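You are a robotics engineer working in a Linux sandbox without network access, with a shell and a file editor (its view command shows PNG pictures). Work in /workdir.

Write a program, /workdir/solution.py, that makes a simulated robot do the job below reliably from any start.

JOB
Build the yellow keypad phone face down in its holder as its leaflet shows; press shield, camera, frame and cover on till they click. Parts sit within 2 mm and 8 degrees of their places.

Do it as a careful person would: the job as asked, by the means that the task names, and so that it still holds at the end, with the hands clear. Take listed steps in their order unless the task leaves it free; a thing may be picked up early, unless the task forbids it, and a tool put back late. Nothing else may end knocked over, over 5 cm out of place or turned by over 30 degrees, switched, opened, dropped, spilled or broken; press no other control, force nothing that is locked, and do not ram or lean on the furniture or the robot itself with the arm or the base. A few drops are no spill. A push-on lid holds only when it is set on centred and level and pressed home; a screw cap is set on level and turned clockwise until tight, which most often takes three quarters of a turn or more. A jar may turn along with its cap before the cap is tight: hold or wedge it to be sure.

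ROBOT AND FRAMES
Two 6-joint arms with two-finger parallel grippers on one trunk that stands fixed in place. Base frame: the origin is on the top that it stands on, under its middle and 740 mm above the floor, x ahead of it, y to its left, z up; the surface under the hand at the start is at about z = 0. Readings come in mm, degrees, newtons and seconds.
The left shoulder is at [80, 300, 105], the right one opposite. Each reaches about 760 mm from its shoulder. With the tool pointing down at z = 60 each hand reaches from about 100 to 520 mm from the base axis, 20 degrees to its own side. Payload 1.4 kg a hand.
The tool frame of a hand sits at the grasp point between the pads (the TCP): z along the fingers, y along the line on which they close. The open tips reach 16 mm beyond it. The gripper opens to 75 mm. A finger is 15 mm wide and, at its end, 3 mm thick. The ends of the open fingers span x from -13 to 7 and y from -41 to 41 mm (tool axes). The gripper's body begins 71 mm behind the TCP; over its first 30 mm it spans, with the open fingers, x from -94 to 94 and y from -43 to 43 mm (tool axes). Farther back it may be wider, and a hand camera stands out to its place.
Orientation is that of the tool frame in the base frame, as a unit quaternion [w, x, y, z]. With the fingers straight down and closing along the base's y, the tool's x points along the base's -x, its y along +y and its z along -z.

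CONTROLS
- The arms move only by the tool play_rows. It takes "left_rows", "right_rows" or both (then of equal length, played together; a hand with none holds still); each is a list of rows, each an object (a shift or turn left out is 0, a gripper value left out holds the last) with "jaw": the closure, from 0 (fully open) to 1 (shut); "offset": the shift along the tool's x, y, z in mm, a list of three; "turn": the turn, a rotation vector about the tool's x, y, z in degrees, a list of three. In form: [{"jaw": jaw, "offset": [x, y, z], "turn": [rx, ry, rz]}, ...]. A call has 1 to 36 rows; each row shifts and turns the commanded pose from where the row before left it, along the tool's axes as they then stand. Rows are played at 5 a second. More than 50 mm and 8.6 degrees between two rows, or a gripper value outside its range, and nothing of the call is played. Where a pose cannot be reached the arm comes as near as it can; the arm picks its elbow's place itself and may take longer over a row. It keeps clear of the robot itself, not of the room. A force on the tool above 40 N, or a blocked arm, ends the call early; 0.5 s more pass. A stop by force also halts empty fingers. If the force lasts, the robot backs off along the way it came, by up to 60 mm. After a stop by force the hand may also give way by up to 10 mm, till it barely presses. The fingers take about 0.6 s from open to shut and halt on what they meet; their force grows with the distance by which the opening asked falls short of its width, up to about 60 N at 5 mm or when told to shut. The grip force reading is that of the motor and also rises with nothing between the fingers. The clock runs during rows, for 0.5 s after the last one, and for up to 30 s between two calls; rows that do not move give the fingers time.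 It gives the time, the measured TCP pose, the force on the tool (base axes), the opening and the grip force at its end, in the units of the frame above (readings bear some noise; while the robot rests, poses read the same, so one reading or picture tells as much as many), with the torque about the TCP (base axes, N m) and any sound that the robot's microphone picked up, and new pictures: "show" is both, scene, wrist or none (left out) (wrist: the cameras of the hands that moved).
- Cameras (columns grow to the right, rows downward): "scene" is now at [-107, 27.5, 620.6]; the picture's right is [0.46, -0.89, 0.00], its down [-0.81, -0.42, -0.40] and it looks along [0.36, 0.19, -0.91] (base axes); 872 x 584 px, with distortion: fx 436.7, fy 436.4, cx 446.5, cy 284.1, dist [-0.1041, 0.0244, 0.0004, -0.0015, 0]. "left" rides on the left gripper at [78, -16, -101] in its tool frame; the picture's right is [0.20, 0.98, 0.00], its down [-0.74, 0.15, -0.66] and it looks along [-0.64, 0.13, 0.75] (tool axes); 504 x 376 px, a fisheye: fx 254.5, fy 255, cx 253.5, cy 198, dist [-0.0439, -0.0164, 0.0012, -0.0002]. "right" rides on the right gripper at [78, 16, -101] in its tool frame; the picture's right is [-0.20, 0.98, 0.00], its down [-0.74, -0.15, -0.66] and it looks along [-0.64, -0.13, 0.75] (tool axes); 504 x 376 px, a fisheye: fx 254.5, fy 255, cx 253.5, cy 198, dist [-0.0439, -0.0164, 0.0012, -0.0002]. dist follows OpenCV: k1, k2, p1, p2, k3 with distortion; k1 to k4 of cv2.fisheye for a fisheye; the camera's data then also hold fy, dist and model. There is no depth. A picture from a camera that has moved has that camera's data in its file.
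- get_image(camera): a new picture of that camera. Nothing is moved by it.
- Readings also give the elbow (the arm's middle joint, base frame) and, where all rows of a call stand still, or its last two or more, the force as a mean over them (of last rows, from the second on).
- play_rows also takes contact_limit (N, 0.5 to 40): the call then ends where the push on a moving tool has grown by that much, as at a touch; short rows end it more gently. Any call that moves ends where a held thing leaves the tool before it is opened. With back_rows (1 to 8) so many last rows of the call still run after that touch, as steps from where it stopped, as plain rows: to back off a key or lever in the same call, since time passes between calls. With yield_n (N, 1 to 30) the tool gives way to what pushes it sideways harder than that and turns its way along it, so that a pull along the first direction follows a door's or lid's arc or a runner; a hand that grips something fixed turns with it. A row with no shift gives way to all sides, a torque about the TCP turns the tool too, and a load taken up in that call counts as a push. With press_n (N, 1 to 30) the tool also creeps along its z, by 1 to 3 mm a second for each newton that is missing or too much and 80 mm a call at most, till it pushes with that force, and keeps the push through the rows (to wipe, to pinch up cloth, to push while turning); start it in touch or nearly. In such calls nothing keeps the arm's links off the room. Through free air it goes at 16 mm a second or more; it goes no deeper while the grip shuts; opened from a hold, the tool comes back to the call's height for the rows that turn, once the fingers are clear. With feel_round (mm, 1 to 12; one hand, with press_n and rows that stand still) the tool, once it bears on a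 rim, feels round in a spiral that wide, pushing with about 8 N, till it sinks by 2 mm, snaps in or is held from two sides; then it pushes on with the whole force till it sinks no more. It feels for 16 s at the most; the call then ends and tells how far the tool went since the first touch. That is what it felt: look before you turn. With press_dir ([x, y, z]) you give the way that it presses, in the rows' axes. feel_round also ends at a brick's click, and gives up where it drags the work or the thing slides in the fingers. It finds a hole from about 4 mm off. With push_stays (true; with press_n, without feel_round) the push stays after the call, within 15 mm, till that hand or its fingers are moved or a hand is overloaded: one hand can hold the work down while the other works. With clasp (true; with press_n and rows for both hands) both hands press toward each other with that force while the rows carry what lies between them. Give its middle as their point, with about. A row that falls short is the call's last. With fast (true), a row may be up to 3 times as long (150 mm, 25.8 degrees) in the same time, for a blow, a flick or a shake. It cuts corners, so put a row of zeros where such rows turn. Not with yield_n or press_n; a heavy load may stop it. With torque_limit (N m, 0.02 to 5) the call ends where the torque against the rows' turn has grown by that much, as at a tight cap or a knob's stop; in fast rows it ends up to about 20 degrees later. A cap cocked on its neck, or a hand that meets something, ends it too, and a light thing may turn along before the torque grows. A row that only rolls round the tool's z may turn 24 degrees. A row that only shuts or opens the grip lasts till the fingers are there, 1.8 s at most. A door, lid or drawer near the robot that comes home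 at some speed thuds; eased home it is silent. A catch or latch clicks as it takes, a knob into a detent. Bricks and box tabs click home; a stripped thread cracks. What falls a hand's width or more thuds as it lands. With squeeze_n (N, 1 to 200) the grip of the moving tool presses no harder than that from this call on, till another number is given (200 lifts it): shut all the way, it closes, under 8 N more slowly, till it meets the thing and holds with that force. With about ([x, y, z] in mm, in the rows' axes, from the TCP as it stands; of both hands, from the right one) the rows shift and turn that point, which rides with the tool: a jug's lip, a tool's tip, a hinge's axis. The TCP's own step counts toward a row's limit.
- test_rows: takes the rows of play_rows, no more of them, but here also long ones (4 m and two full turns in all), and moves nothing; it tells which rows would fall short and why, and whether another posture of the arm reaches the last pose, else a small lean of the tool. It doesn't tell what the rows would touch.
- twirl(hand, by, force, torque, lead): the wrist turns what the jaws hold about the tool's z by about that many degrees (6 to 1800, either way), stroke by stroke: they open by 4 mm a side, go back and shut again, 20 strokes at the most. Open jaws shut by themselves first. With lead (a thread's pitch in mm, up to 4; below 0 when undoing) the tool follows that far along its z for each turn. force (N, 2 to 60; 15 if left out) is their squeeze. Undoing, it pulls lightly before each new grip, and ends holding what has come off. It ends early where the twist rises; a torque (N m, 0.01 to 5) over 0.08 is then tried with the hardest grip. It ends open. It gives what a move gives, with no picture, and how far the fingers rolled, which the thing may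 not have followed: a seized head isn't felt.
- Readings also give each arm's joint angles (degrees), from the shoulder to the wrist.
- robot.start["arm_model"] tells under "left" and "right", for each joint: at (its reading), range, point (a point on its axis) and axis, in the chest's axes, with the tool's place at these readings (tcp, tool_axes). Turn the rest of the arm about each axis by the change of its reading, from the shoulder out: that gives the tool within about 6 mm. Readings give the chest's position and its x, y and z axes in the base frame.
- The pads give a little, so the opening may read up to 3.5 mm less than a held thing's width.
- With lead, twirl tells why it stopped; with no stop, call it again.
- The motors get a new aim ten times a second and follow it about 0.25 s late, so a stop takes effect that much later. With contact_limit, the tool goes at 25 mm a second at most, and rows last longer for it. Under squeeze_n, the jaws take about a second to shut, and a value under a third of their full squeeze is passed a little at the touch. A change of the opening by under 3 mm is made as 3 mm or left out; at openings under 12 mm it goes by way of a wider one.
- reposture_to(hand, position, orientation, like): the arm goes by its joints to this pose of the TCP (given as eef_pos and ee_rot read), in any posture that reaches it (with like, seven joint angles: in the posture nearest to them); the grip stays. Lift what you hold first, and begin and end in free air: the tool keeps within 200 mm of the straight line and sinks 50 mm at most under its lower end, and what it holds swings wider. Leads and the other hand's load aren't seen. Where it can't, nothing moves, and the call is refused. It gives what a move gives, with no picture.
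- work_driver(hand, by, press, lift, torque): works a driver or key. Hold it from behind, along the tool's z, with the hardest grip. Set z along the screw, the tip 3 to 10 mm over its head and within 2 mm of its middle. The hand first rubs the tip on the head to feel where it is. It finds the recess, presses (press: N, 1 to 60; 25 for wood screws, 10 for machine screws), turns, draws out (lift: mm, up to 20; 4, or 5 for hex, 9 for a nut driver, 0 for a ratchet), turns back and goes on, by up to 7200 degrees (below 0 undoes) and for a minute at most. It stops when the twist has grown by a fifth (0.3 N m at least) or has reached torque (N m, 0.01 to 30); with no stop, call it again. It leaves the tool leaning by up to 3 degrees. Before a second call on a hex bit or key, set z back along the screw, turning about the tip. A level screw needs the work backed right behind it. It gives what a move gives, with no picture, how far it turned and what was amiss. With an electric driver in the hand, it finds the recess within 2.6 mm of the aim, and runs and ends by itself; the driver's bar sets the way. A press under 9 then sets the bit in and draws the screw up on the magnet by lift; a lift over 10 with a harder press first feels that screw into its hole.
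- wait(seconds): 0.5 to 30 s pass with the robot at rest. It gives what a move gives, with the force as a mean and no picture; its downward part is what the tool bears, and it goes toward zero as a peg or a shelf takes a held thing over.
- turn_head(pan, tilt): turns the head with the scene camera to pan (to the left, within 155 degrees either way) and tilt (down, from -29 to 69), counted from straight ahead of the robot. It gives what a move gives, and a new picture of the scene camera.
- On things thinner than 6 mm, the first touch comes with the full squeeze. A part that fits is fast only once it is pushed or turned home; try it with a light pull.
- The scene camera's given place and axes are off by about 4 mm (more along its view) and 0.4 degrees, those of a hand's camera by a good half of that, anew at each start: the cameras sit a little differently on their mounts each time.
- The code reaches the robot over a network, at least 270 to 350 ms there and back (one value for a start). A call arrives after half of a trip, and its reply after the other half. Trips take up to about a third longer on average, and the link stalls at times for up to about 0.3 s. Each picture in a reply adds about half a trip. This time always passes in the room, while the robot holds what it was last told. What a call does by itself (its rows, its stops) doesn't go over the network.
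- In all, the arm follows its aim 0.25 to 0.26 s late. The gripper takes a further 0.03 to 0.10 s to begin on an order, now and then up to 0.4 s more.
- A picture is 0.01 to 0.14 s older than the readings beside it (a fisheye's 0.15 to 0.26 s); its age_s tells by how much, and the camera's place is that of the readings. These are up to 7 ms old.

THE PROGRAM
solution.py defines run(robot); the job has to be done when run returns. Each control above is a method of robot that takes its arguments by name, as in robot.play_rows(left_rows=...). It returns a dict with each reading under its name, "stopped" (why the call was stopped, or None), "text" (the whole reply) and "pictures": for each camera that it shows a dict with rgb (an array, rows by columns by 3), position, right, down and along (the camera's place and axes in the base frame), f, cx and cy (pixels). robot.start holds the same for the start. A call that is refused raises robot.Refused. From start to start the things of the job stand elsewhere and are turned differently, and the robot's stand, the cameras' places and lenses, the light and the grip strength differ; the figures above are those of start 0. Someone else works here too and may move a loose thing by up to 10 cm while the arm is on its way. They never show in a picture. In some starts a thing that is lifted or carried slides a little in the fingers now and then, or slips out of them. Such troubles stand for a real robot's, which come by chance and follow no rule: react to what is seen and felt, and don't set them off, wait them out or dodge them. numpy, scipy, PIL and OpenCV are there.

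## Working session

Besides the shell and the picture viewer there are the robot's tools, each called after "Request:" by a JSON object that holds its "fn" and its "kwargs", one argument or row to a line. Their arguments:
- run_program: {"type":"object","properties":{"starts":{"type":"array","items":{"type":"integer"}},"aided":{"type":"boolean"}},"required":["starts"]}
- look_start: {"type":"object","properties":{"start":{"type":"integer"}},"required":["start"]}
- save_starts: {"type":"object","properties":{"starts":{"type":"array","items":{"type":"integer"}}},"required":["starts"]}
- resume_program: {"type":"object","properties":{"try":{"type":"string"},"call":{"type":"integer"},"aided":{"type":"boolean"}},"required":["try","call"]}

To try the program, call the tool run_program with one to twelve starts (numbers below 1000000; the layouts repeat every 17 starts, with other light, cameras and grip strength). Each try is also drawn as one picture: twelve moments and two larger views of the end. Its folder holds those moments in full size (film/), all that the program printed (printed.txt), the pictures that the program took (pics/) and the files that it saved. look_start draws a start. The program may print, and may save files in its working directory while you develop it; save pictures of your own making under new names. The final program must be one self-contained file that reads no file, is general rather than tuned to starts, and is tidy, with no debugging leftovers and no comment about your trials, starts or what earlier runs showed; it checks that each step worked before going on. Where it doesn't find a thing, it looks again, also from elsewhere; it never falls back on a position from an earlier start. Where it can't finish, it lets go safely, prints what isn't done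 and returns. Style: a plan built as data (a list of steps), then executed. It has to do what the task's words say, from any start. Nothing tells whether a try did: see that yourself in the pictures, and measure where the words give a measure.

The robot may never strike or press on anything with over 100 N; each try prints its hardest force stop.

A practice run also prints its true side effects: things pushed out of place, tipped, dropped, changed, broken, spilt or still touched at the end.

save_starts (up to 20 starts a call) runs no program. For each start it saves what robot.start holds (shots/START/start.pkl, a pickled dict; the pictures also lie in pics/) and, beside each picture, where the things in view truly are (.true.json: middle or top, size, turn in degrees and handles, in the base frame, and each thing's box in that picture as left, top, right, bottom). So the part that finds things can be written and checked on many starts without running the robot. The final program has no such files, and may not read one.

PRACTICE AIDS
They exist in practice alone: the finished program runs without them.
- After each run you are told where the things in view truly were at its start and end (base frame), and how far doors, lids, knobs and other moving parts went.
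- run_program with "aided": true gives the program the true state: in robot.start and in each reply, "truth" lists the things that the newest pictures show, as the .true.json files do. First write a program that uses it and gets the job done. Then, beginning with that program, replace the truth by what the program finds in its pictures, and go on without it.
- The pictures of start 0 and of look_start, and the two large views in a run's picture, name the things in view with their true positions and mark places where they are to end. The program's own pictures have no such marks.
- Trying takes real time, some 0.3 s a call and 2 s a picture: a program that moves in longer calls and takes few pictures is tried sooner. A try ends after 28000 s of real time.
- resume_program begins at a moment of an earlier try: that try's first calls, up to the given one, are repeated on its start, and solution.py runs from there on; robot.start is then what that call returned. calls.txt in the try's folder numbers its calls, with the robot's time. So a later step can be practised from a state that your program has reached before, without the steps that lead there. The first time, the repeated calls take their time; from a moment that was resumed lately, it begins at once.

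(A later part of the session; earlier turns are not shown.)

```bash
cd /workdir/dev; cat src/g_hand.py src/h_sight.py src/i_bench.py
```

```text
# ---------------------------------------------------------------- the hands

DRAG = np.array([0.35, 0.65, 0.42, 0.4, 0.5, 0.5])      # friction: how far each joint trails its command
STIFFNESS = np.radians([80, 80, 80, 20, 20, 20])        # N m for a degree
SAG = np.array([0, -0.05, 0.1, 0, 0, 0])
# Errors of an arm's readings: joint offsets, joint gains per 100 degrees, the foot's pose, and what those leave over.
OFFSET, GAIN, FOOT, LOOSE = slice(0, 6), slice(6, 12), slice(12, 18), slice(18, 24)
LOOSE_DOUBT = np.array([0.5, 0.5, 0.45, 0.15, 0.15, 0.12]) ** 2
ARM_DOUBT = np.diag(np.r_[np.array([0.4, 0.4, 0.5, 2.2, 1.8, 2.2] + [0.5] * 6 + [15, 15, 15, 0.2, 0.3, 0.2]) ** 2, LOOSE_DOUBT])
OPEN = 75.0
SHOULDER, ROLL, FINE_JOINTS = np.eye(6)[1], np.eye(6)[5], [1, 3, 4, 5]


class Trouble(Exception):
    """Something did not go as it should, and may be tried again."""


class Gone(Trouble):
    """A part is not where the map has it."""


class Missed(Trouble):
    """A grasp did not take."""


class Stuck(Exception):
    """A step cannot be done."""


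class Hand:
    """One arm with its gripper and camera. Goals are true poses, as far as the map knows them."""

    def __init__(self, robot, world, side):
        self.robot, self.world, self.side, self.camera = robot, world, side, side + " camera"
        self.chain = Chain(robot.start, side)
        self.angles, self.sag, self.drag = self.chain.rest, SAG.copy(), DRAG.copy()
        self.foot, self.holding, self.clicks = self.chain.points[0, :2], None, 0
        self.resume()
        self.slot = world.reserve(side, ARM_DOUBT)
        world.arms[side] = self
        world.state[self.slot][[OFFSET.start + 1, FOOT.start + 4]] = 0.7, -0.9
        world.measure(None, side, self.chain.home, (1.5, 1.5, 2.5, 50, 50, 50))
        mount = inv(self.chain.home) @ Picture(robot.start["pictures"][side], self.camera).read
        world.put(self.camera, side, mount, doubt_of(1.6, 1.6, 2.2, 0.2, 0.2, 0.2))
        world.put(side + " fingers", side, np.eye(4), np.zeros((6, 6)))
        self.note(robot.start)

    def true_pose(self, angles=None):
        """The hand's pose at these readings, and how it depends on the arm's errors."""
        angles = self.angles if angles is None else angles
        errors, travel = self.world.state[self.slot], (angles - self.chain.rest) / 100
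        angles = angles + errors[OFFSET] + errors[GAIN] * travel
        foot = pose(self.chain.points[0])
        place = foot @ nudge(errors[FOOT]) @ inv(foot) @ self.chain.hand(angles) @ nudge(errors[LOOSE])
        slope = self.chain.jacobian(angles)
        return place, np.hstack([slope, slope * travel, adjoint(inv(place) @ foot), np.eye(6)])

    @property
    def place(self):
        return self.true_pose()[0]

    def readings_for(self, goal):
        """The joint readings at which the hand truly has this pose, or None."""
        angles = self.chain.solve(goal)
        for _ in range(3):
            if angles is not None:
                angles = self.chain.solve(goal @ inv(self.true_pose(angles)[0]) @ self.chain.hand(angles), angles)
        return angles

    def reaches(self, goal):
        return self.chain.room(self.readings_for(goal)) > 2.5

    def permits(self, goal):
        """Whether the robot lets the hand come down to this pose without meeting itself."""
        angles = self.readings_for(goal)
        rows = copy.copy(self).rows([self.over(angles, max(0.0, 110 - goal[2, 3])), angles], pace=4)
        return "every row is in reach" in self.robot.test_rows(**{self.side + "_rows": rows})["text"]

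    def bearing(self, point):
        return np.degrees(np.arctan2(point[1] - self.foot[1], point[0] - self.foot[0]))

    def distance(self, point):
        return np.linalg.norm(point[:2] - self.foot)

    def note(self, reply):
        """Takes in the readings; the position, which is given more finely, refines the angles."""
        angles = np.array(reply[self.side + "_joint angles"])[self.chain.joints]
        miss = carry(HAND @ inv(self.chain.hand(angles)), reply[self.side + "_eef_pos"])
        angles = angles + np.linalg.pinv(self.chain.jacobian(angles, inv(HAND))[:3]) @ miss
        share = 0.7 * np.exp(-np.linalg.norm(angles - self.angles) / 60) if (angles != self.angles).any() else 1.0
        self.world.fade(np.arange(len(self.world.state))[self.slot][LOOSE], share, LOOSE_DOUBT)
        self.reply, self.angles, self.width = reply, angles, reply[self.side + "_width"]
        self.clicks += "snap" in reply.get("text", "")

    def resume(self):
        """Takes the command to be where the arm stands."""
        self.aim = self.angles - self.sag
        self.command = self.chain.hand(self.aim) @ inv(HAND)

    def rows(self, aims, pace):
        """Rows that take the command through these joint angles, with the height changing evenly."""
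        rows = []
        for aim in aims:
            start, end = self.chain.hand(self.aim), self.chain.hand(aim)
            way = [self.chain.hand(self.aim + share * (aim - self.aim)) for share in np.linspace(0, 1, 5)]
            legs = 4 * np.array([step_of(inv(one) @ other) for one, other in zip(way, way[1:])])
            count = int(max(np.linalg.norm(legs[:, :3], axis=1).max() / 38, np.linalg.norm(legs[:, 3:], axis=1).max() / 7,
                            np.abs(aim - self.aim).max() / 9) / pace) + 1
            for share in np.arange(1, count + 1) / count:
                there = self.chain.hand(self.aim + share * (aim - self.aim))
                there[2, 3] = start[2, 3] + share * (end[2, 3] - start[2, 3])
                step = step_of(inv(self.command) @ there @ inv(HAND))
                offset, spin = step[:3].round(1), step[3:].round(2)
                rows.append({"offset": offset.tolist(), "turn": spin.tolist()})
                self.command = self.command @ nudge(np.r_[offset, spin])
            self.aim = aim
        return rows

    def play(self, aims, pace=1.0, opening=None, look=False, **options):
        rows = self.rows(aims, pace)
        if opening is not None:
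            rows[0]["jaw"] = float(np.clip(1 - opening / OPEN, 0, 1))
        for first in range(0, len(rows), 36):
            show = {"show": "wrist"} if look and first + 36 >= len(rows) else {}
            self.note(self.robot.play_rows(**{self.side + "_rows": rows[first:first + 36]}, **show, **options))
            if self.reply["stopped"] or any(words in self.reply["text"] for words in ("out of reach", "short", "would meet")):
                self.resume()
                raise Trouble(f"the {self.side} arm stopped short: {self.reply['stopped'] or 'out of reach'}")

    def drive(self, angles, by_way_of=(), **options):
        """Takes the joints to these readings: each is led by its friction's lag, then left at ease."""
        way = angles - (by_way_of[-1] if len(by_way_of) else self.angles)
        far, moving = np.abs(way) > 1.0, np.abs(way) > 0.03
        edge = angles - self.sag + np.sign(way) * self.drag * moving
        lead_in = [edge - way * min(0.5, 2.0 / np.abs(way).max())] if np.abs(way).max() > 2.5 else []
        self.play([stop - self.sag for stop in by_way_of] + lead_in + [edge] * 3 + [angles - self.sag], **options)
        miss = np.clip(self.angles - angles, -0.8, 0.8) * moving
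        self.sag = np.clip(self.sag + miss * np.where(far, 0.5, 0.3), -0.8, 0.8)
        self.drag = np.clip(self.drag + np.where(far, 0.3 * (DRAG - self.drag), -0.3 * miss * np.sign(way)), 0.1, 1.0)

    def slopes(self, angles=None):
        """The hand's pose, and how its x, y, z and yaw in the base frame change with each joint."""
        place, slope = self.true_pose(angles)
        return place, np.vstack([place[:3, :3] @ slope[:3, OFFSET], place[2, :3] @ slope[3:, OFFSET]])

    def shoulder(self, rise, angles=None):
        """The change of the readings by which the shoulder alone raises the hand by so much."""
        return SHOULDER * rise / self.slopes(angles)[1][2, 1]

    def over(self, angles, rise):
        """The readings at which the hand stands higher by so much: straight up, or else by the shoulder alone."""
        straight = self.readings_for(raised(self.true_pose(angles)[0], rise))
        return straight if self.chain.room(straight) > 2.5 else angles + self.shoulder(rise, angles)

    def stance(self, goal):
        angles = self.readings_for(goal)
        if self.chain.room(angles) < 1.0:
            raise Trouble(f"the {self.side} hand cannot get there")
        return angles

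    def rise(self, height, **options):
        self.drive(self.angles + self.shoulder(height), **options)

    def sink(self, depth, **options):
        """Lowers the hand gently by so much, to bear with about 3 N on what it meets there."""
        self.play([self.angles - self.sag + self.shoulder(-depth) + SHOULDER * (DRAG + 0.6)] * 4, pace=0.08, **options)

    def trim(self, goal, within, yaw_within, heights=(-np.inf, np.inf)):
        """Nudges shoulder and wrist toward the goal, unless the hand is near enough. Tells whether it was.

        While the hand is within `heights` of the goal, only the place counts where the shoulder would set it down.
        """
        angles = self.angles.copy()
        for _ in range(3):
            place, slope = self.slopes(angles)
            error = np.r_[goal[:3, 3] - place[:3, 3], rotvec(goal[:3, :3] @ place[:3, :3].T)[2]]
            angles[FINE_JOINTS] += np.linalg.solve(slope[:, FINE_JOINTS], error)
        change = angles - self.angles
        shifts = np.linalg.norm(slope[:2], axis=0) * np.abs(change)
        level = heights[0] <= self.place[2, 3] - goal[2, 3] <= heights[1]
        wanted = np.array([False, not level, False, shifts[3] > within, shifts[4] > within, abs(change[5]) > yaw_within])
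        if wanted.any():
            run_up = [] if level else [self.angles + SHOULDER * (min(change[1], 0) - 2.0)] * 2
            self.drive(self.angles + change * wanted, run_up, look=True)
        return not wanted.any()

    def ease(self):
        """The command that takes the strain off the hand and leaves it where it is."""
        return self.angles - self.sag + SHOULDER * 0.3

    def leaning(self, force):
        """The command with which the hand, where it stands, pushes with this force."""
        torques = self.slopes()[1][:3].T @ force * 180 / np.pi / 1000
        return self.angles - self.sag + torques / STIFFNESS + SHOULDER * DRAG

    def grip(self, opening, squeeze=200, look=False):
        """Opens or shuts the fingers and waits for them."""
        rows = [{"jaw": float(np.clip(1 - opening / OPEN, 0, 1))}, {}]
        for _ in range(3):
            self.note(self.robot.play_rows(**{self.side + "_rows": rows}, squeeze_n=squeeze, **{"show": "wrist"} if look else {}))
            if abs(self.width - opening) < 3 or self.reply[self.side + "_grasp_force"] > min(squeeze, 20) / 2:
                break

    def picture(self):
        """The picture of the last reply, or else a new one, with the gripper marked as hidden."""
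        reply = self.reply if self.side in (self.reply.get("pictures") or {}) else self.robot.get_image(camera=self.side)
        picture = Picture(reply["pictures"][self.side], self.camera)
        hand = self.world.pose(self.side, self.camera)
        picture.hidden |= picture.outline(carry(hand, PALM))
        picture.fingers = np.zeros_like(picture.hidden)
        for side in (-1, 1):
            sections = [np.c_[finger_section(z, self.width, side), np.full(4, z)] for z in FINGER_SECTIONS[:, 0]]
            for pair in zip(sections, sections[1:]):
                picture.fingers |= picture.outline(carry(hand, np.vstack(pair)))
        return picture
# ---------------------------------------------------------------- looking

VIEW_DOUBT = doubt_of(0.12, 0.12, 0.2, 0.12, 0.12, 0.06)     # what no single picture can get better than


def assemble(world, name, without=None):
    """The prisms of a thing with all that lies on it."""
    prisms = list(LOOKS[name])
    for child in world.children(name):
        if child != without:
            place = world.places[child]
            prisms += moved(assemble(world, child, without), *place[:3, 3], yaw_of(place))
    return prisms


def stack_of(world, name):
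    """All that a thing lies in or on, from the bottom up, and the thing itself."""
    return (stack_of(world, world.parents[name]) if world.parents[name] in LOOKS else []) + [name]


def root_of(world, name):
    return stack_of(world, name)[0]


def cover_of(world, picture, name):
    """The pixels that a thing may cover."""
    shape = Shape(assemble(world, name))
    corners = [(x, y, z) for x in (shape.low[0] - 1, shape.high[0] + 1) for y in (shape.low[1] - 1, shape.high[1] + 1)
               for z in (0, shape.high[2])]
    return picture.outline(carry(world.pose(name, picture.camera), corners))


def observe(world, picture, name, hidden, without=None, least=0.36, slack=None, over=None):
    """Aligns a thing's model with a picture and, if they match, tells the map. Returns the fit.

    With `slack`, a thing that is not where the map expects it is taken to have moved by about so much.
    `over` names what is behind a held thing.
    """
    shape = Shape(assemble(world, name, without))
    guess, slope = world.between(picture.camera, name)
    doubt = slope @ world.cov @ slope.T + VIEW_DOUBT
    eye = inv(guess)[:3, 3]
    low, high = np.maximum(shape.low, eye - 1.7 * eye[2]), np.minimum(shape.high, eye + 1.7 * eye[2])
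    if eye[2] < 20 or (high - low)[:2].min() < 4:
        return Fit(guess, np.zeros((6, 6)))
    pixel = np.linalg.norm(eye - np.clip(eye * (1, 1, 0), low + (high - low) / 4, high - (high - low) / 4)) / picture.focal[0]
    cell = max(0.7 * pixel, np.sqrt(np.prod((high - low)[:2]) / 60000))
    if without:
        hidden = hidden | cover_of(world, picture, without)
    root = over or root_of(world, name)
    backdrop = None if root == name else (Shape(assemble(world, root, name)), world.pose(root, picture.camera))
    start, reach = guess, 3 * np.sqrt(doubt[0, 0] + doubt[1, 1] + doubt[2, 2] / 2)
    if reach > 9 * cell:
        turns = 2 * np.sqrt(doubt[5, 5]) * np.linspace(-1, 1, 5) if doubt[5, 5] > 2 else [0]
        for _, start in search(picture, shape, guess, reach, turns, max(2 * cell, reach / 30), hidden):
            pass
    if reach > 4 * cell:
        start = fit(picture, shape, guess, doubt, 2 * cell, start, hidden, (low, high), backdrop, 6).place
    found = fit(picture, shape, guess, doubt, cell, start, hidden, (low, high), backdrop)
    step = step_of(inv(guess) @ found.place)
    found.surprise = np.sqrt(step @ np.linalg.solve(doubt, step))
    if slack is not None and found.seen > 0.15 and (found.match < least or found.surprise > 4.5):
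        world.loosen(name, slack)
        return observe(world, picture, name, hidden, without, least, over=over)
    found.taken = found.match > least and found.seen > 0.15 and found.surprise < 7
    if found.taken:
        world.learn(slope, doubt, step, found.information)
    return found


def observe_fingers(world, hand):
    """Learns how the hand's camera sits on its mount from the look of the empty fingers."""
    picture, shape = hand.picture(), Shape(fingers_look(hand.width), FINGER_SECTIONS[0, 0])
    guess, slope = world.between(hand.camera, hand.side + " fingers")
    doubt = slope @ world.cov @ slope.T + doubt_of(0.15, 0.1, 0.25, 0.02, 0.02, 0.02)
    window = ((-10, -hand.width / 2 - 12), (42, hand.width / 2 + 12))
    found = fit(picture, shape, guess, doubt, 1.2, window=window)
    found = fit(picture, shape, guess, doubt, 0.5, found.place, window=window)
    if found.match > 0.8:
        world.learn(slope, doubt, step_of(inv(guess) @ found.place), found.information)
    return found


def fixture_at(world, place, margin):
    """The holder or rack that a pose lies on or close by, or None."""
    gaps = {name: (np.abs((inv(world.pose(name)) @ place)[:2, 3]) - LOOKS[name][0][0].max(0)).max() for name in FIXTURES}
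    name = min(gaps, key=gaps.get)
    return name if gaps[name] < margin else None


def radius_of(name):
    return np.hypot(*PARTS[name].size[:2]) / 2


def underside(name, inset=0.0):
    """A grid of points over a part's underside."""
    x, y = np.meshgrid(*(np.linspace(inset - size / 2, size / 2 - inset, 2 + int(size / 2)) for size in PARTS[name].size[:2]))
    return np.c_[x.ravel(), y.ravel(), np.zeros(x.size)]


class Relief:
    """How high the things on the map stand over the table, each a millimetre wider than it is."""
    CORNER, CELL = np.array([0.0, -750.0]), 0.5

    def __init__(self, world, without=None):
        self.heights = np.zeros((3000, 1400), np.float32)
        places = {name: world.pose(name) for name in LOOKS if name in world.places and without not in stack_of(world, name)}
        tops = [carry(places[name], np.c_[outline, np.full(len(outline), high)]) for name in places for outline, _, high, _ in LOOKS[name]]
        for top in sorted(tops, key=lambda top: top[:, 2].max()):
            corners = np.round((top[:, :2] - self.CORNER) / self.CELL * 16).astype(np.int32)
            cv2.fillPoly(self.heights, [corners], float(top[:, 2].max()), shift=4)
        self.heights = cv2.dilate(self.heights, cv2.getStructuringElement(cv2.MORPH_ELLIPSE, (5, 5)))

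    def gaps(self, place, points):
        """How high some points of a frame lie over the relief."""
        points = carry(place, points)
        x, y = np.clip(np.round((points[:, :2] - self.CORNER) / self.CELL), 0, np.array(self.heights.shape[::-1]) - 1).astype(int).T
        return points[:, 2] - self.heights[y, x]
# ---------------------------------------------------------------- moving and looking

CLEAR = 56.0            # height at which the finger ends travel over the work
HIGH = 115.0            # height at which they clear everything else on the table
SLID = doubt_of(1.5, 0.02, 1.0, 0.05, 3, 0.05)      # in the hand's frame
SHIFTED = doubt_of(1.5, 1.5, 1.0, 3, 3, 3)


class Bench:
    """The two hands and the map, with the moves and looks that all steps share."""

    def __init__(self, robot):
        self.robot, self.world = robot, Map()
        self.hands = [Hand(robot, self.world, side) for side in ("left", "right")]
        self.active = None

    def park(self, hand):
        way = 1 if hand.side == "left" else -1
        up = hand.over(hand.angles, max(0.0, HIGH - hand.place[2, 3]))
        hand.drive(hand.stance(hand_pose((240, 485 * way, 150), 45 * way, 25)), [up])
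        if self.active is hand:
            self.active = None

    def make_way(self, hand):
        if self.active not in (None, hand):
            self.park(self.active)

    def cramped(self, place):
        """Whether the gripper's body is close to the foot of an arm with the hand in this pose."""
        return place[2, 3] < 100 and min(hand.distance(carry(place, (0, 0, 100))) for hand in self.hands) < 200

    def reaches(self, hand, goal):
        if not hand.reaches(goal):
            return False
        if self.cramped(goal):
            self.make_way(hand)
            return hand.permits(goal)
        return True

    def travel(self, hand, goal, rise, **options):
        """Up, across and down to some height over a pose, with the other hand out of the way."""
        self.make_way(hand)
        self.active, here, there = hand, hand.place, hand.stance(goal)
        cruise = HIGH if self.cramped(here) or self.cramped(goal) else np.clip(max(here[2, 3], goal[2, 3]), CLEAR, HIGH)
        stops = [hand.over(hand.angles, max(0.0, cruise - here[2, 3])), hand.over(there, max(rise, cruise - goal[2, 3]))]
        near = np.linalg.norm((goal - here)[:2, 3]) < 45 and here[2, 3] > goal[2, 3] + rise - 14 and not self.cramped(goal)
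        hand.drive(hand.over(there, rise), [] if near else stops, look=True, **options)

    def hover(self, point, height):
        """Points the nearer hand at a point from some height over it, as steeply as it can. Returns that hand."""
        for hand in sorted(self.hands, key=lambda hand: hand.distance(point) - 60 * (hand is self.active)):
            for pitch in (0, 5, 10, -10, 15, 20, -20, 25, 30, 35, 40):
                goal = hand_pose(point, hand.bearing(point), pitch) @ pose((0, 0, height / np.cos(np.radians(pitch))))
                if self.reaches(hand, goal):
                    self.travel(hand, goal, 0, opening=OPEN)
                    return hand
        raise Trouble("no hand gets over that place")

    def circle(self, hand):
        """Rolls the wrist to either side, and yields before and after each turn: the camera has then moved."""
        middle = hand.angles
        yield
        for side in (1, -1):
            angles = middle + 40 * side * ROLL
            if self.reaches(hand, hand.true_pose(angles)[0]):
                hand.drive(angles, look=True)
                yield

    def view(self, hand):
        """A picture of the hand's camera, whose place is corrected by the fixtures that it shows."""
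        picture = hand.picture()
        picture.hidden |= grow(picture.fingers, 2)
        for name in FIXTURES:
            observe(self.world, picture, name, None)
        picture.place = self.world.pose(picture.camera)
        return picture

    def sight(self, hand, names, slack=None):
        """Looks with a hand's camera at things and at what they lie on. Returns the fit of each."""
        world, picture = self.world, hand.picture()
        hidden = grow(picture.fingers, 2).astype(np.uint8)
        if hand.holding:
            hidden |= cover_of(world, picture, hand.holding)
        lying = [name for name in names if name != hand.holding]
        stack = stack_of(world, lying[0]) if lying else [None]
        for lower, upper in zip(stack, stack[1:]):
            observe(world, picture, lower, hidden, without=upper if len(lying) == 1 and stack[0] == "holder" else None)
        fits = {name: observe(world, picture, name, hidden, slack=slack) for name in lying}
        if hand.holding in names:
            turned = adjoint(world.pose(hand.side, hand.holding))
            fits[hand.holding] = observe(world, picture, hand.holding, grow(picture.fingers, 1).astype(np.uint8),
                                         slack=turned @ SLID @ turned.T, over=stack[0])
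        return fits

    def look(self, hand, *names, slack=None):
        """Tells whether all these things are seen where they should be, unless they are out of view."""
        fits = self.sight(hand, names, slack).values()
        return all(found.taken or found.seen < 0.15 for found in fits) and any(found.taken for found in fits)

    def fingertip(self, name, spot, hands=None):
        """The hand that best reaches a spot on a thing with its shut fingers, and its pose in the thing's frame."""
        point = carry(self.world.pose(name), spot)
        options = itertools.product(hands or self.hands, range(0, 31, 5))
        for hand, pitch in sorted(options, key=lambda option: option[1] + 4 * (option[0] is not self.active)):
            goal = hand_pose(point, hand.bearing(point), pitch) @ pose((6.4 if pitch else 1, 0, 0))
            if self.reaches(hand, goal):
                return hand, inv(self.world.pose(name)) @ goal
        raise Trouble(f"no hand reaches the {name}")

    def touch(self, hand, name, stand):
        """Sets the shut fingers gently on a thing, with the hand in this pose of the thing's frame."""
        def goal():
            return self.world.pose(name) @ stand

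        self.travel(hand, goal(), 24, opening=0, squeeze_n=10)
        if not self.look(hand, name):
            raise Trouble(f"the {name} is not to be seen")
        hand.drive(hand.stance(goal()) + hand.shoulder(6), look=True)
        for _ in range(3):
            self.look(hand, name)
            if hand.trim(goal(), 0.8, 10):
                break
        hand.sink(hand.place[2, 3] - goal()[2, 3] + 1, look=True)
        self.look(hand, name)
        say('  touch', name, err(hand, goal()), hand.reply[hand.side + '_contact_force'])

    def feel(self, hand, name, stand, within):
        """Takes in that the hand bears on something, and so stands as high as this pose in a thing's frame."""
        error = hand.place[2, 3] - (self.world.pose(name) @ stand)[2, 3]
        say('  feel', name, error)
        if abs(error) < within:
            place = inv(self.world.pose(name)) @ raised(hand.place, -error)
            self.world.measure(name, hand.side, place, (99, 99, 0.2, 99, 99, 99))
```

```bash
cd /workdir/dev; cat src/j_find.py src/k_moves.py
```

```text
# ---------------------------------------------------------------- finding a part that may lie anywhere

LOW = 48.0                      # height of the finger ends over a part for a close look
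SURE, LIKELY = 0.45, 0.25       # likenesses
FAR = 545.0                     # the leaflet stands beyond this
LEANS = [(np.cos(angle), np.sin(angle), 0) for angle in np.radians(np.arange(0, 360, 60))]


@dataclass
class Lead:
    likeness: float
    posture: str            # the part's name, or that of its look on its side
    place: np.ndarray


def postures_of(name):
    return [name, ON_SIDE[name]] if name in ON_SIDE else [name]


def loose_doubt(posture):
    tilt = 8 if radius_of(posture) > 12 else 4
    return doubt_of(4, 4, 6, tilt, tilt, 10)


def lead_to(posture, likeness, place):
    """A part on its side shows little of itself, so that its likeness counts for less."""
    return Lead(likeness - (0 if PARTS[posture].host else 0.15), posture, place)


def sightings(world, view, name, plane, reach, thorough):
    """Leads to where a view shows a part on a level plane, within reach of its origin; the best first."""
    backdrops = {fixture: (Shape(assemble(world, fixture)), inv(view.place) @ world.pose(fixture)) for fixture in FIXTURES}
    pixel, leads = np.linalg.norm((view.place - plane)[:3, 3]) / view.focal[0], []
    for posture in postures_of(name):
        shape, radius, doubt = Shape(LOOKS[posture]), radius_of(posture), loose_doubt(posture)
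        cell = max(0.8 * pixel, radius / 16)
        yaws = np.arange(0, PARTS[posture].same, min(30, np.degrees(2.5 * cell / radius)))
        found = search(view, shape, inv(view.place) @ plane, reach, yaws, cell, count=3)
        if thorough and posture == name:
            leaning = []
            for axis in LEANS:
                half = np.abs(np.cross(axis, (0, 0, 1))) @ PARTS[name].size / 2
                rise = min(0.45 * half, 14)
                lean = pose(rotation=turn(axis, np.degrees(np.arcsin(rise / half))))
                leaning += search(view, shape, inv(view.place) @ raised(plane, rise), reach, yaws, cell, count=2, lean=lean)
            found += sorted(leaning, key=lambda pair: -pair[0])[:4]
        for _, thing in found:
            backdrop = backdrops.get(fixture_at(world, view.place @ thing, radius + 5))
            rough = fit(view, shape, thing, doubt, 1.5 * cell, backdrop=backdrop, rounds=6)
            fine = fit(view, shape, thing, doubt, max(0.7 * pixel, radius / 50), rough.place, backdrop=backdrop, rounds=6)
            leads.append(lead_to(posture, fine.likeness, view.place @ fine.place))
    return sorted(leads, key=lambda lead: -lead.likeness)


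def triangulate(world, views, lead):
    """A lead as several views bear it out, worked out on a map of its own."""
    sketch, posture = Map(), lead.posture
    for name in LOOKS:
        if name in world.places:
            sketch.put(name, world.parents[name], world.places[name], np.zeros((6, 6)))
    parent = fixture_at(world, lead.place, radius_of(posture) + 5)
    sketch.put(posture, parent, inv(world.pose(parent)) @ lead.place, loose_doubt(posture))
    for _ in range(2):
        sketch.reserve(posture, loose_doubt(posture))
        likenesses = []
        for view in views:
            sketch.put(view.camera, None, view.place, doubt_of(0.3, 0.3, 0.3, 0.08, 0.08, 0.08))
            found = observe(sketch, view, posture, None, least=0.25)
            likenesses.append(found.likeness * found.taken)
    return lead_to(posture, np.sort(likenesses)[-2:].mean(), sketch.pose(posture))


def settle(world, name):
    """Takes in that a part rests on what is under it, and that it lies level unless it is propped up."""
    relief, place, points = Relief(world, name), world.pose(name), underside(name, 1.5)
    level = tilt_of(place) < 3 or np.median(relief.gaps(place, points)) < 1.8
    place, tilt = (flat(*place[:3, 3], yaw_of(place)), 0.3) if level else (place, 99)
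    gaps = relief.gaps(place, points)
    gaps = gaps[np.abs(gaps) < 3.5]
    rest = raised(place, -np.percentile(gaps, 25 if level else 0)) if len(gaps) else place
    world.measure(None, name, rest, (99, 99, (0.3 if level else 1.0) if len(gaps) else 99, tilt, tilt, 99))


class Finder:
    """Searches the table with the hands' cameras for parts that are not on the map."""

    def __init__(self, bench):
        self.bench, self.world = bench, bench.world
        self.leads, self.hints, self.round = {name: [] for name in PARTS if PARTS[name].host}, {}, None

    def lose(self, posture):
        """Takes a part off the map, with all that lies in it, and keeps in mind where it was."""
        for child in self.world.children(posture):
            self.lose(child)
        name = next(name for name in self.leads if posture in postures_of(name))
        self.hints[name], self.leads[name] = self.world.pose(posture)[:2, 3], []
        self.world.forget(posture)

    def posture(self, name):
        return next((posture for posture in postures_of(name) if posture in self.world.places), None)

    def find(self, name):
        """Makes sure that a part is on the map, and returns the name under which it is there."""
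        if not self.posture(name) and not any(self.tour(name, spots) for spots in self.tours(name)):
            raise Stuck(f"the {name} is nowhere to be seen")
        return self.posture(name)

    def raster(self, xs, ys):
        middle = self.world.pose("holder")[1, 3]
        return [(x, middle + y) for column, y in enumerate(ys) for x in xs[::-1 if column % 2 else 1]]

    def usual_round(self):
        """The places about the holder, going on from the one that was looked at last."""
        self.round = self.round or deque(self.raster((160, 310, 460), (30, -120, -270, 180)))
        for _ in range(len(self.round)):
            self.round.rotate(-1)
            yield self.round[-1]

    def tours(self, name):
        """Lists of places to look at: where the part was last, round that, and then all over the table, twice."""
        if name in self.hints:
            hint = self.hints.pop(name)
            yield [hint]
            yield [hint + offset for offset in ((-60, -60), (60, -60), (60, 60), (-60, 60))]
        yield self.usual_round()
        yield self.raster((150, 240, 380, 460), (-45, -195, -320, 105, 255, 405))

    def tour(self, name, spots):
        if self.follow(name, SURE):
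            return True
        for x, y in spots:
            self.scout(name, np.array((np.clip(x, 150, 460), y, 0)))
            if self.follow(name, SURE):
                return True
        return self.follow(name, LIKELY)

    def scout(self, wanted, spot):
        """Looks at a place from high up, and notes leads to all parts that are missing."""
        try:
            view = self.bench.view(self.bench.hover(spot, HIGH))
        except Trouble:
            return
        holder, planes = self.world.pose("holder"), [(flat(*spot[:2], 2), 110)]
        if np.abs(holder[:2, 3] - spot[:2]).max() < 130:
            planes.append((raised(holder, -Relief(self.world).gaps(holder, underside("shell")).mean()), 70))
        for name, leads in self.leads.items():
            for plane, reach in planes if not self.posture(name) else []:
                found = sightings(self.world, view, name, plane, reach, name == wanted)
                leads += [lead for lead in found if lead.likeness > LIKELY and lead.place[0, 3] < FAR]
                say(' scout', np.array(spot), name, [(l.posture[-4:], round(l.likeness, 2), l.place[:3, 3].round().tolist()) for l in found[:2]])

    def follow(self, name, least):
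        """Goes after the best few leads of at least this likeness. Tells whether one led to the part."""
        for _ in range(3):
            lead = max(self.leads[name], key=lambda lead: lead.likeness, default=None)
            if lead is None or lead.likeness < least:
                break
            self.leads[name] = [other for other in self.leads[name] if np.linalg.norm((other.place - lead.place)[:2, 3]) > 15]
            if self.confirm(name, lead):
                return True
        return False

    def confirm(self, name, lead):
        """Looks at a lead from three sides, high up and then close by, and puts the part on the map if it is there."""
        bench, world = self.bench, self.world
        for close in (False, True):
            point = lead.place[:3, 3]
            try:
                hand = bench.hover(point, LOW if close else HIGH - point[2])
            except Trouble:
                return False
            views = [bench.view(hand) for _ in bench.circle(hand)]
            bottom = carry(lead.place, underside(lead.posture))[:, 2].min()
            leads = [lead] + sightings(world, views[0], name, flat(*point[:2], max(bottom, 0)), 12 + radius_of(name) / 4, True)[:3]
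            lead = max((triangulate(world, views, one) for one in leads), key=lambda one: one.likeness)
            say(' confirm', lead.posture, lead.likeness, step_of(lead.place), tilt_of(lead.place), len(views), true(name))
            if lead.likeness < (SURE if close else LIKELY + 0.05) or not -8 < lead.place[2, 3] < 50:
                return False
        world.put(lead.posture, hand.camera, inv(views[-1].place) @ lead.place, doubt_of(0.7, 0.7, 1.5, 2, 2, 2))
        world.hand_to(lead.posture, fixture_at(world, lead.place, radius_of(name) + 5))
        settle(world, lead.posture)
        say(' FOUND', lead.posture, world.parents[lead.posture], step_of(world.pose(lead.posture)), true(name))
        return True
# ---------------------------------------------------------------- planning how to move a part

MOST_ROLL = 125.0


@dataclass
class Berth:
    """A place where a part can be set down: its seat, or somewhere to take hold of it anew."""
    host: str
    place: np.ndarray
    seat: bool = False


@dataclass
class Grasp:
    hold: np.ndarray        # the hand's pose in the part's frame
    kind: tuple             # the axis along which the fingers close, and which way round the hand is
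    opening: float
    clearance: float        # how far the hand could go down from there
    fit_for_seat: bool
    cost: float


@dataclass
class Move:
    name: str
    hand: Hand
    grasp: Grasp
    berth: Berth
    cost: float


def hold_for(part, axis, yaw, pitch, shift, tips):
    """The hand's pose in a part's frame, with the pads' touching patch at `shift` from the middle of its sides."""
    lean = np.radians(abs(pitch))
    patch = min(5.5, 0.5 * min(part.size[2] - tips, 3.0) / max(np.tan(lean), 1e-3))
    middle = flat(0, 0, tips + patch * np.sin(lean), yaw - 90 * axis) @ hand_pose((shift, 0, 0), 0, pitch)
    return middle @ pose((6.4 - patch if pitch >= 0 else patch - 4.6, 0, 0))


def finger_sweep(width, opening):
    """Points of the space through which the fingers shut from an opening to a width, in the hand's frame."""
    points = []
    for height in (0, 1.5, 3, 5, 8, 12, 18, 26, 36):
        (near, _), _, (far, outer), _ = finger_section(height, opening, 1)
        x, y = np.meshgrid(*(np.linspace(a, b, 2 + int((b - a) / 2)) for a, b in ((near, far), (width / 2 + 1, outer))))
        points += [np.c_[x.ravel(), side * y.ravel(), np.full(x.size, height)] for side in (-1, 1)]
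    return np.vstack(points)


class Planner:
    """Chooses the hand, the grasp and the place to go to for a part that is on the map."""

    def __init__(self, bench, name, misses):
        self.bench, self.world, self.name, self.part, self.misses = bench, bench.world, name, PARTS[name], misses
        self.relief = Relief(bench.world, name)
        corners = np.vstack([carry(self.world.pose(fixture), np.pad(LOOKS[fixture][0][0], ((0, 0), (0, 1)))) for fixture in FIXTURES])
        self.span = corners[:, 1].min(), corners[:, 1].max()

    def plan(self, to_seat=True):
        """A move straight to the seat if that is easy, or else to a place from which it is; None if there is none."""
        source, to_seat = self.world.pose(self.name), to_seat and self.part.host
        moves = [self.best(source, self.seats())] if to_seat else [None]
        if not moves[0] or moves[0].cost > 45:
            moves.append(self.best(source, self.stages(), onward=to_seat))
        return min(filter(None, moves), key=lambda move: move.cost + 25 * (not move.berth.seat), default=None)

    def seats(self):
        return [Berth(self.part.host, flat(*self.part.seat, spin), True) for spin in range(0, 360, self.part.same)]

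    def stages(self):
        """Free places on the racks. A part on its side is set down there tipped so far that it falls on its back."""
        part, radius = self.part, radius_of(self.name)
        spots = [(part.rack, (*part.slot, RACK_TOP))] if part.rack else []
        if radius < 35 and part.tips[0] >= 0:
            spots += [(other.rack, (*other.slot, RACK_TOP if other.rack == SMALL else 6)) for other in PARTS.values()
                      if other is not part and other.size[0] > 30]
        tipped = np.eye(4) if part.host else pose((0, 0, 0.5 + 0.35 * part.size[1]), turn("x", -45))
        berths = [Berth(rack, flat(*spot, yaw) @ tipped) for rack, spot in spots for yaw in range(0, 360, 45 if radius < 35 else 180)]
        return [berth for berth in berths if self.relief.gaps(self.place_of(berth), underside(self.name, -3)).min() > -1.5]

    def place_of(self, berth):
        return self.world.pose(berth.host) @ berth.place

    def grasps(self, source, easy):
        """The grasps whose fingers keep clear of everything round a part that lies in this pose."""
        part, deeper = self.part, 0.0 if easy else 0.5 * min(sum(self.misses.values()), 2) * (self.part.tips[1] < 0)
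        tips, pitches = np.mean(part.tips) - deeper, range(0, 21, 5) if easy else range(-25, 51, 5)
        for axis in range(2 if part.host and part.size[1] < OPEN - 8 else 1):
            width, scale = part.size[axis], max(1.0, part.size[1 - axis] / 20)
            sweeps = [(width + margin, finger_sweep(width, width + margin)) for margin in (12, 6, 3.5)]
            rank = part.grips.find("xy"[axis])
            for yaw, pitch, shift in itertools.product((90, 270), pitches, (0,) if easy else (0, 2, -2, 4, -4)):
                hold = hold_for(part, axis, yaw, pitch, shift * scale, tips)
                for tight, (opening, sweep) in enumerate(sweeps):
                    clearance = self.relief.gaps(source @ hold, sweep).min()
                    lift = max(0.0, 0.3 - clearance)
                    if tips + lift < max(part.size[2] - 0.7, 0.45):
                        plain = rank >= 0 and abs(shift * scale) <= 2 and tips + lift < part.tips[1] + 0.3 and pitch <= 35
                        cost = (abs(pitch) + 3 * (pitch < 0) + 8 * max(rank, 0) + 3 * abs(shift) + 6 * tight + 10 * lift
                                + 15 * self.misses[axis, yaw] * (not easy))
                        yield Grasp(raised(hold, lift), (axis, yaw), opening, clearance + lift, plain, cost)
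                    if lift == 0:
                        break

    def awkwardness(self, hand, place):
        """What a pose of the hand costs: for the wrist's roll, the arm's reach, and a camera over unknown ground."""
        roll, camera = abs(wrap(yaw_of(place) - hand.bearing(place[:3, 3]))), carry(place, (-90, 0, 110))[1]
        outside = max(0.0, self.span[0] - camera, camera - self.span[1])
        return np.inf if roll > MOST_ROLL else 0.02 * roll + 0.01 * hand.distance(place[:3, 3]) + 0.3 * outside

    def best(self, source, berths, onward=False, easy=False):
        """The cheapest move from a pose to one of some berths; with `onward`, one from which the seat is easy to reach."""
        targets, options = [self.place_of(berth) for berth in berths], []
        for grasp, hand in itertools.product(list(self.grasps(source, easy)), self.bench.hands):
            cost = grasp.cost + self.awkwardness(hand, source @ grasp.hold)
            ends = [(self.awkwardness(hand, target @ grasp.hold), index) for index, target in enumerate(targets)
                    if cost < np.inf and (grasp.fit_for_seat or not berths[index].seat)]
            ends = sorted(end for end in ends if end[0] < np.inf)
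            if ends:
                options.append((cost + ends[0][0], cost, grasp, hand, ends))
        leads_on = functools.cache(lambda index: self.best(targets[index], self.seats(), easy=True) is not None)
        for _, cost, grasp, hand, ends in sorted(options, key=lambda option: option[0]):
            if self.bench.reaches(hand, source @ grasp.hold):
                width = self.part.size[grasp.kind[0]]
                sweep = finger_sweep(width, width + 8)
                for end_cost, index in ends:
                    end = targets[index] @ grasp.hold
                    if ((berths[index].seat or self.relief.gaps(end, sweep).min() > -1.0) and self.bench.reaches(hand, end)
                            and (not onward or leads_on(index))):
                        return Move(self.name, hand, grasp, berths[index], cost + end_cost)
        return None
```

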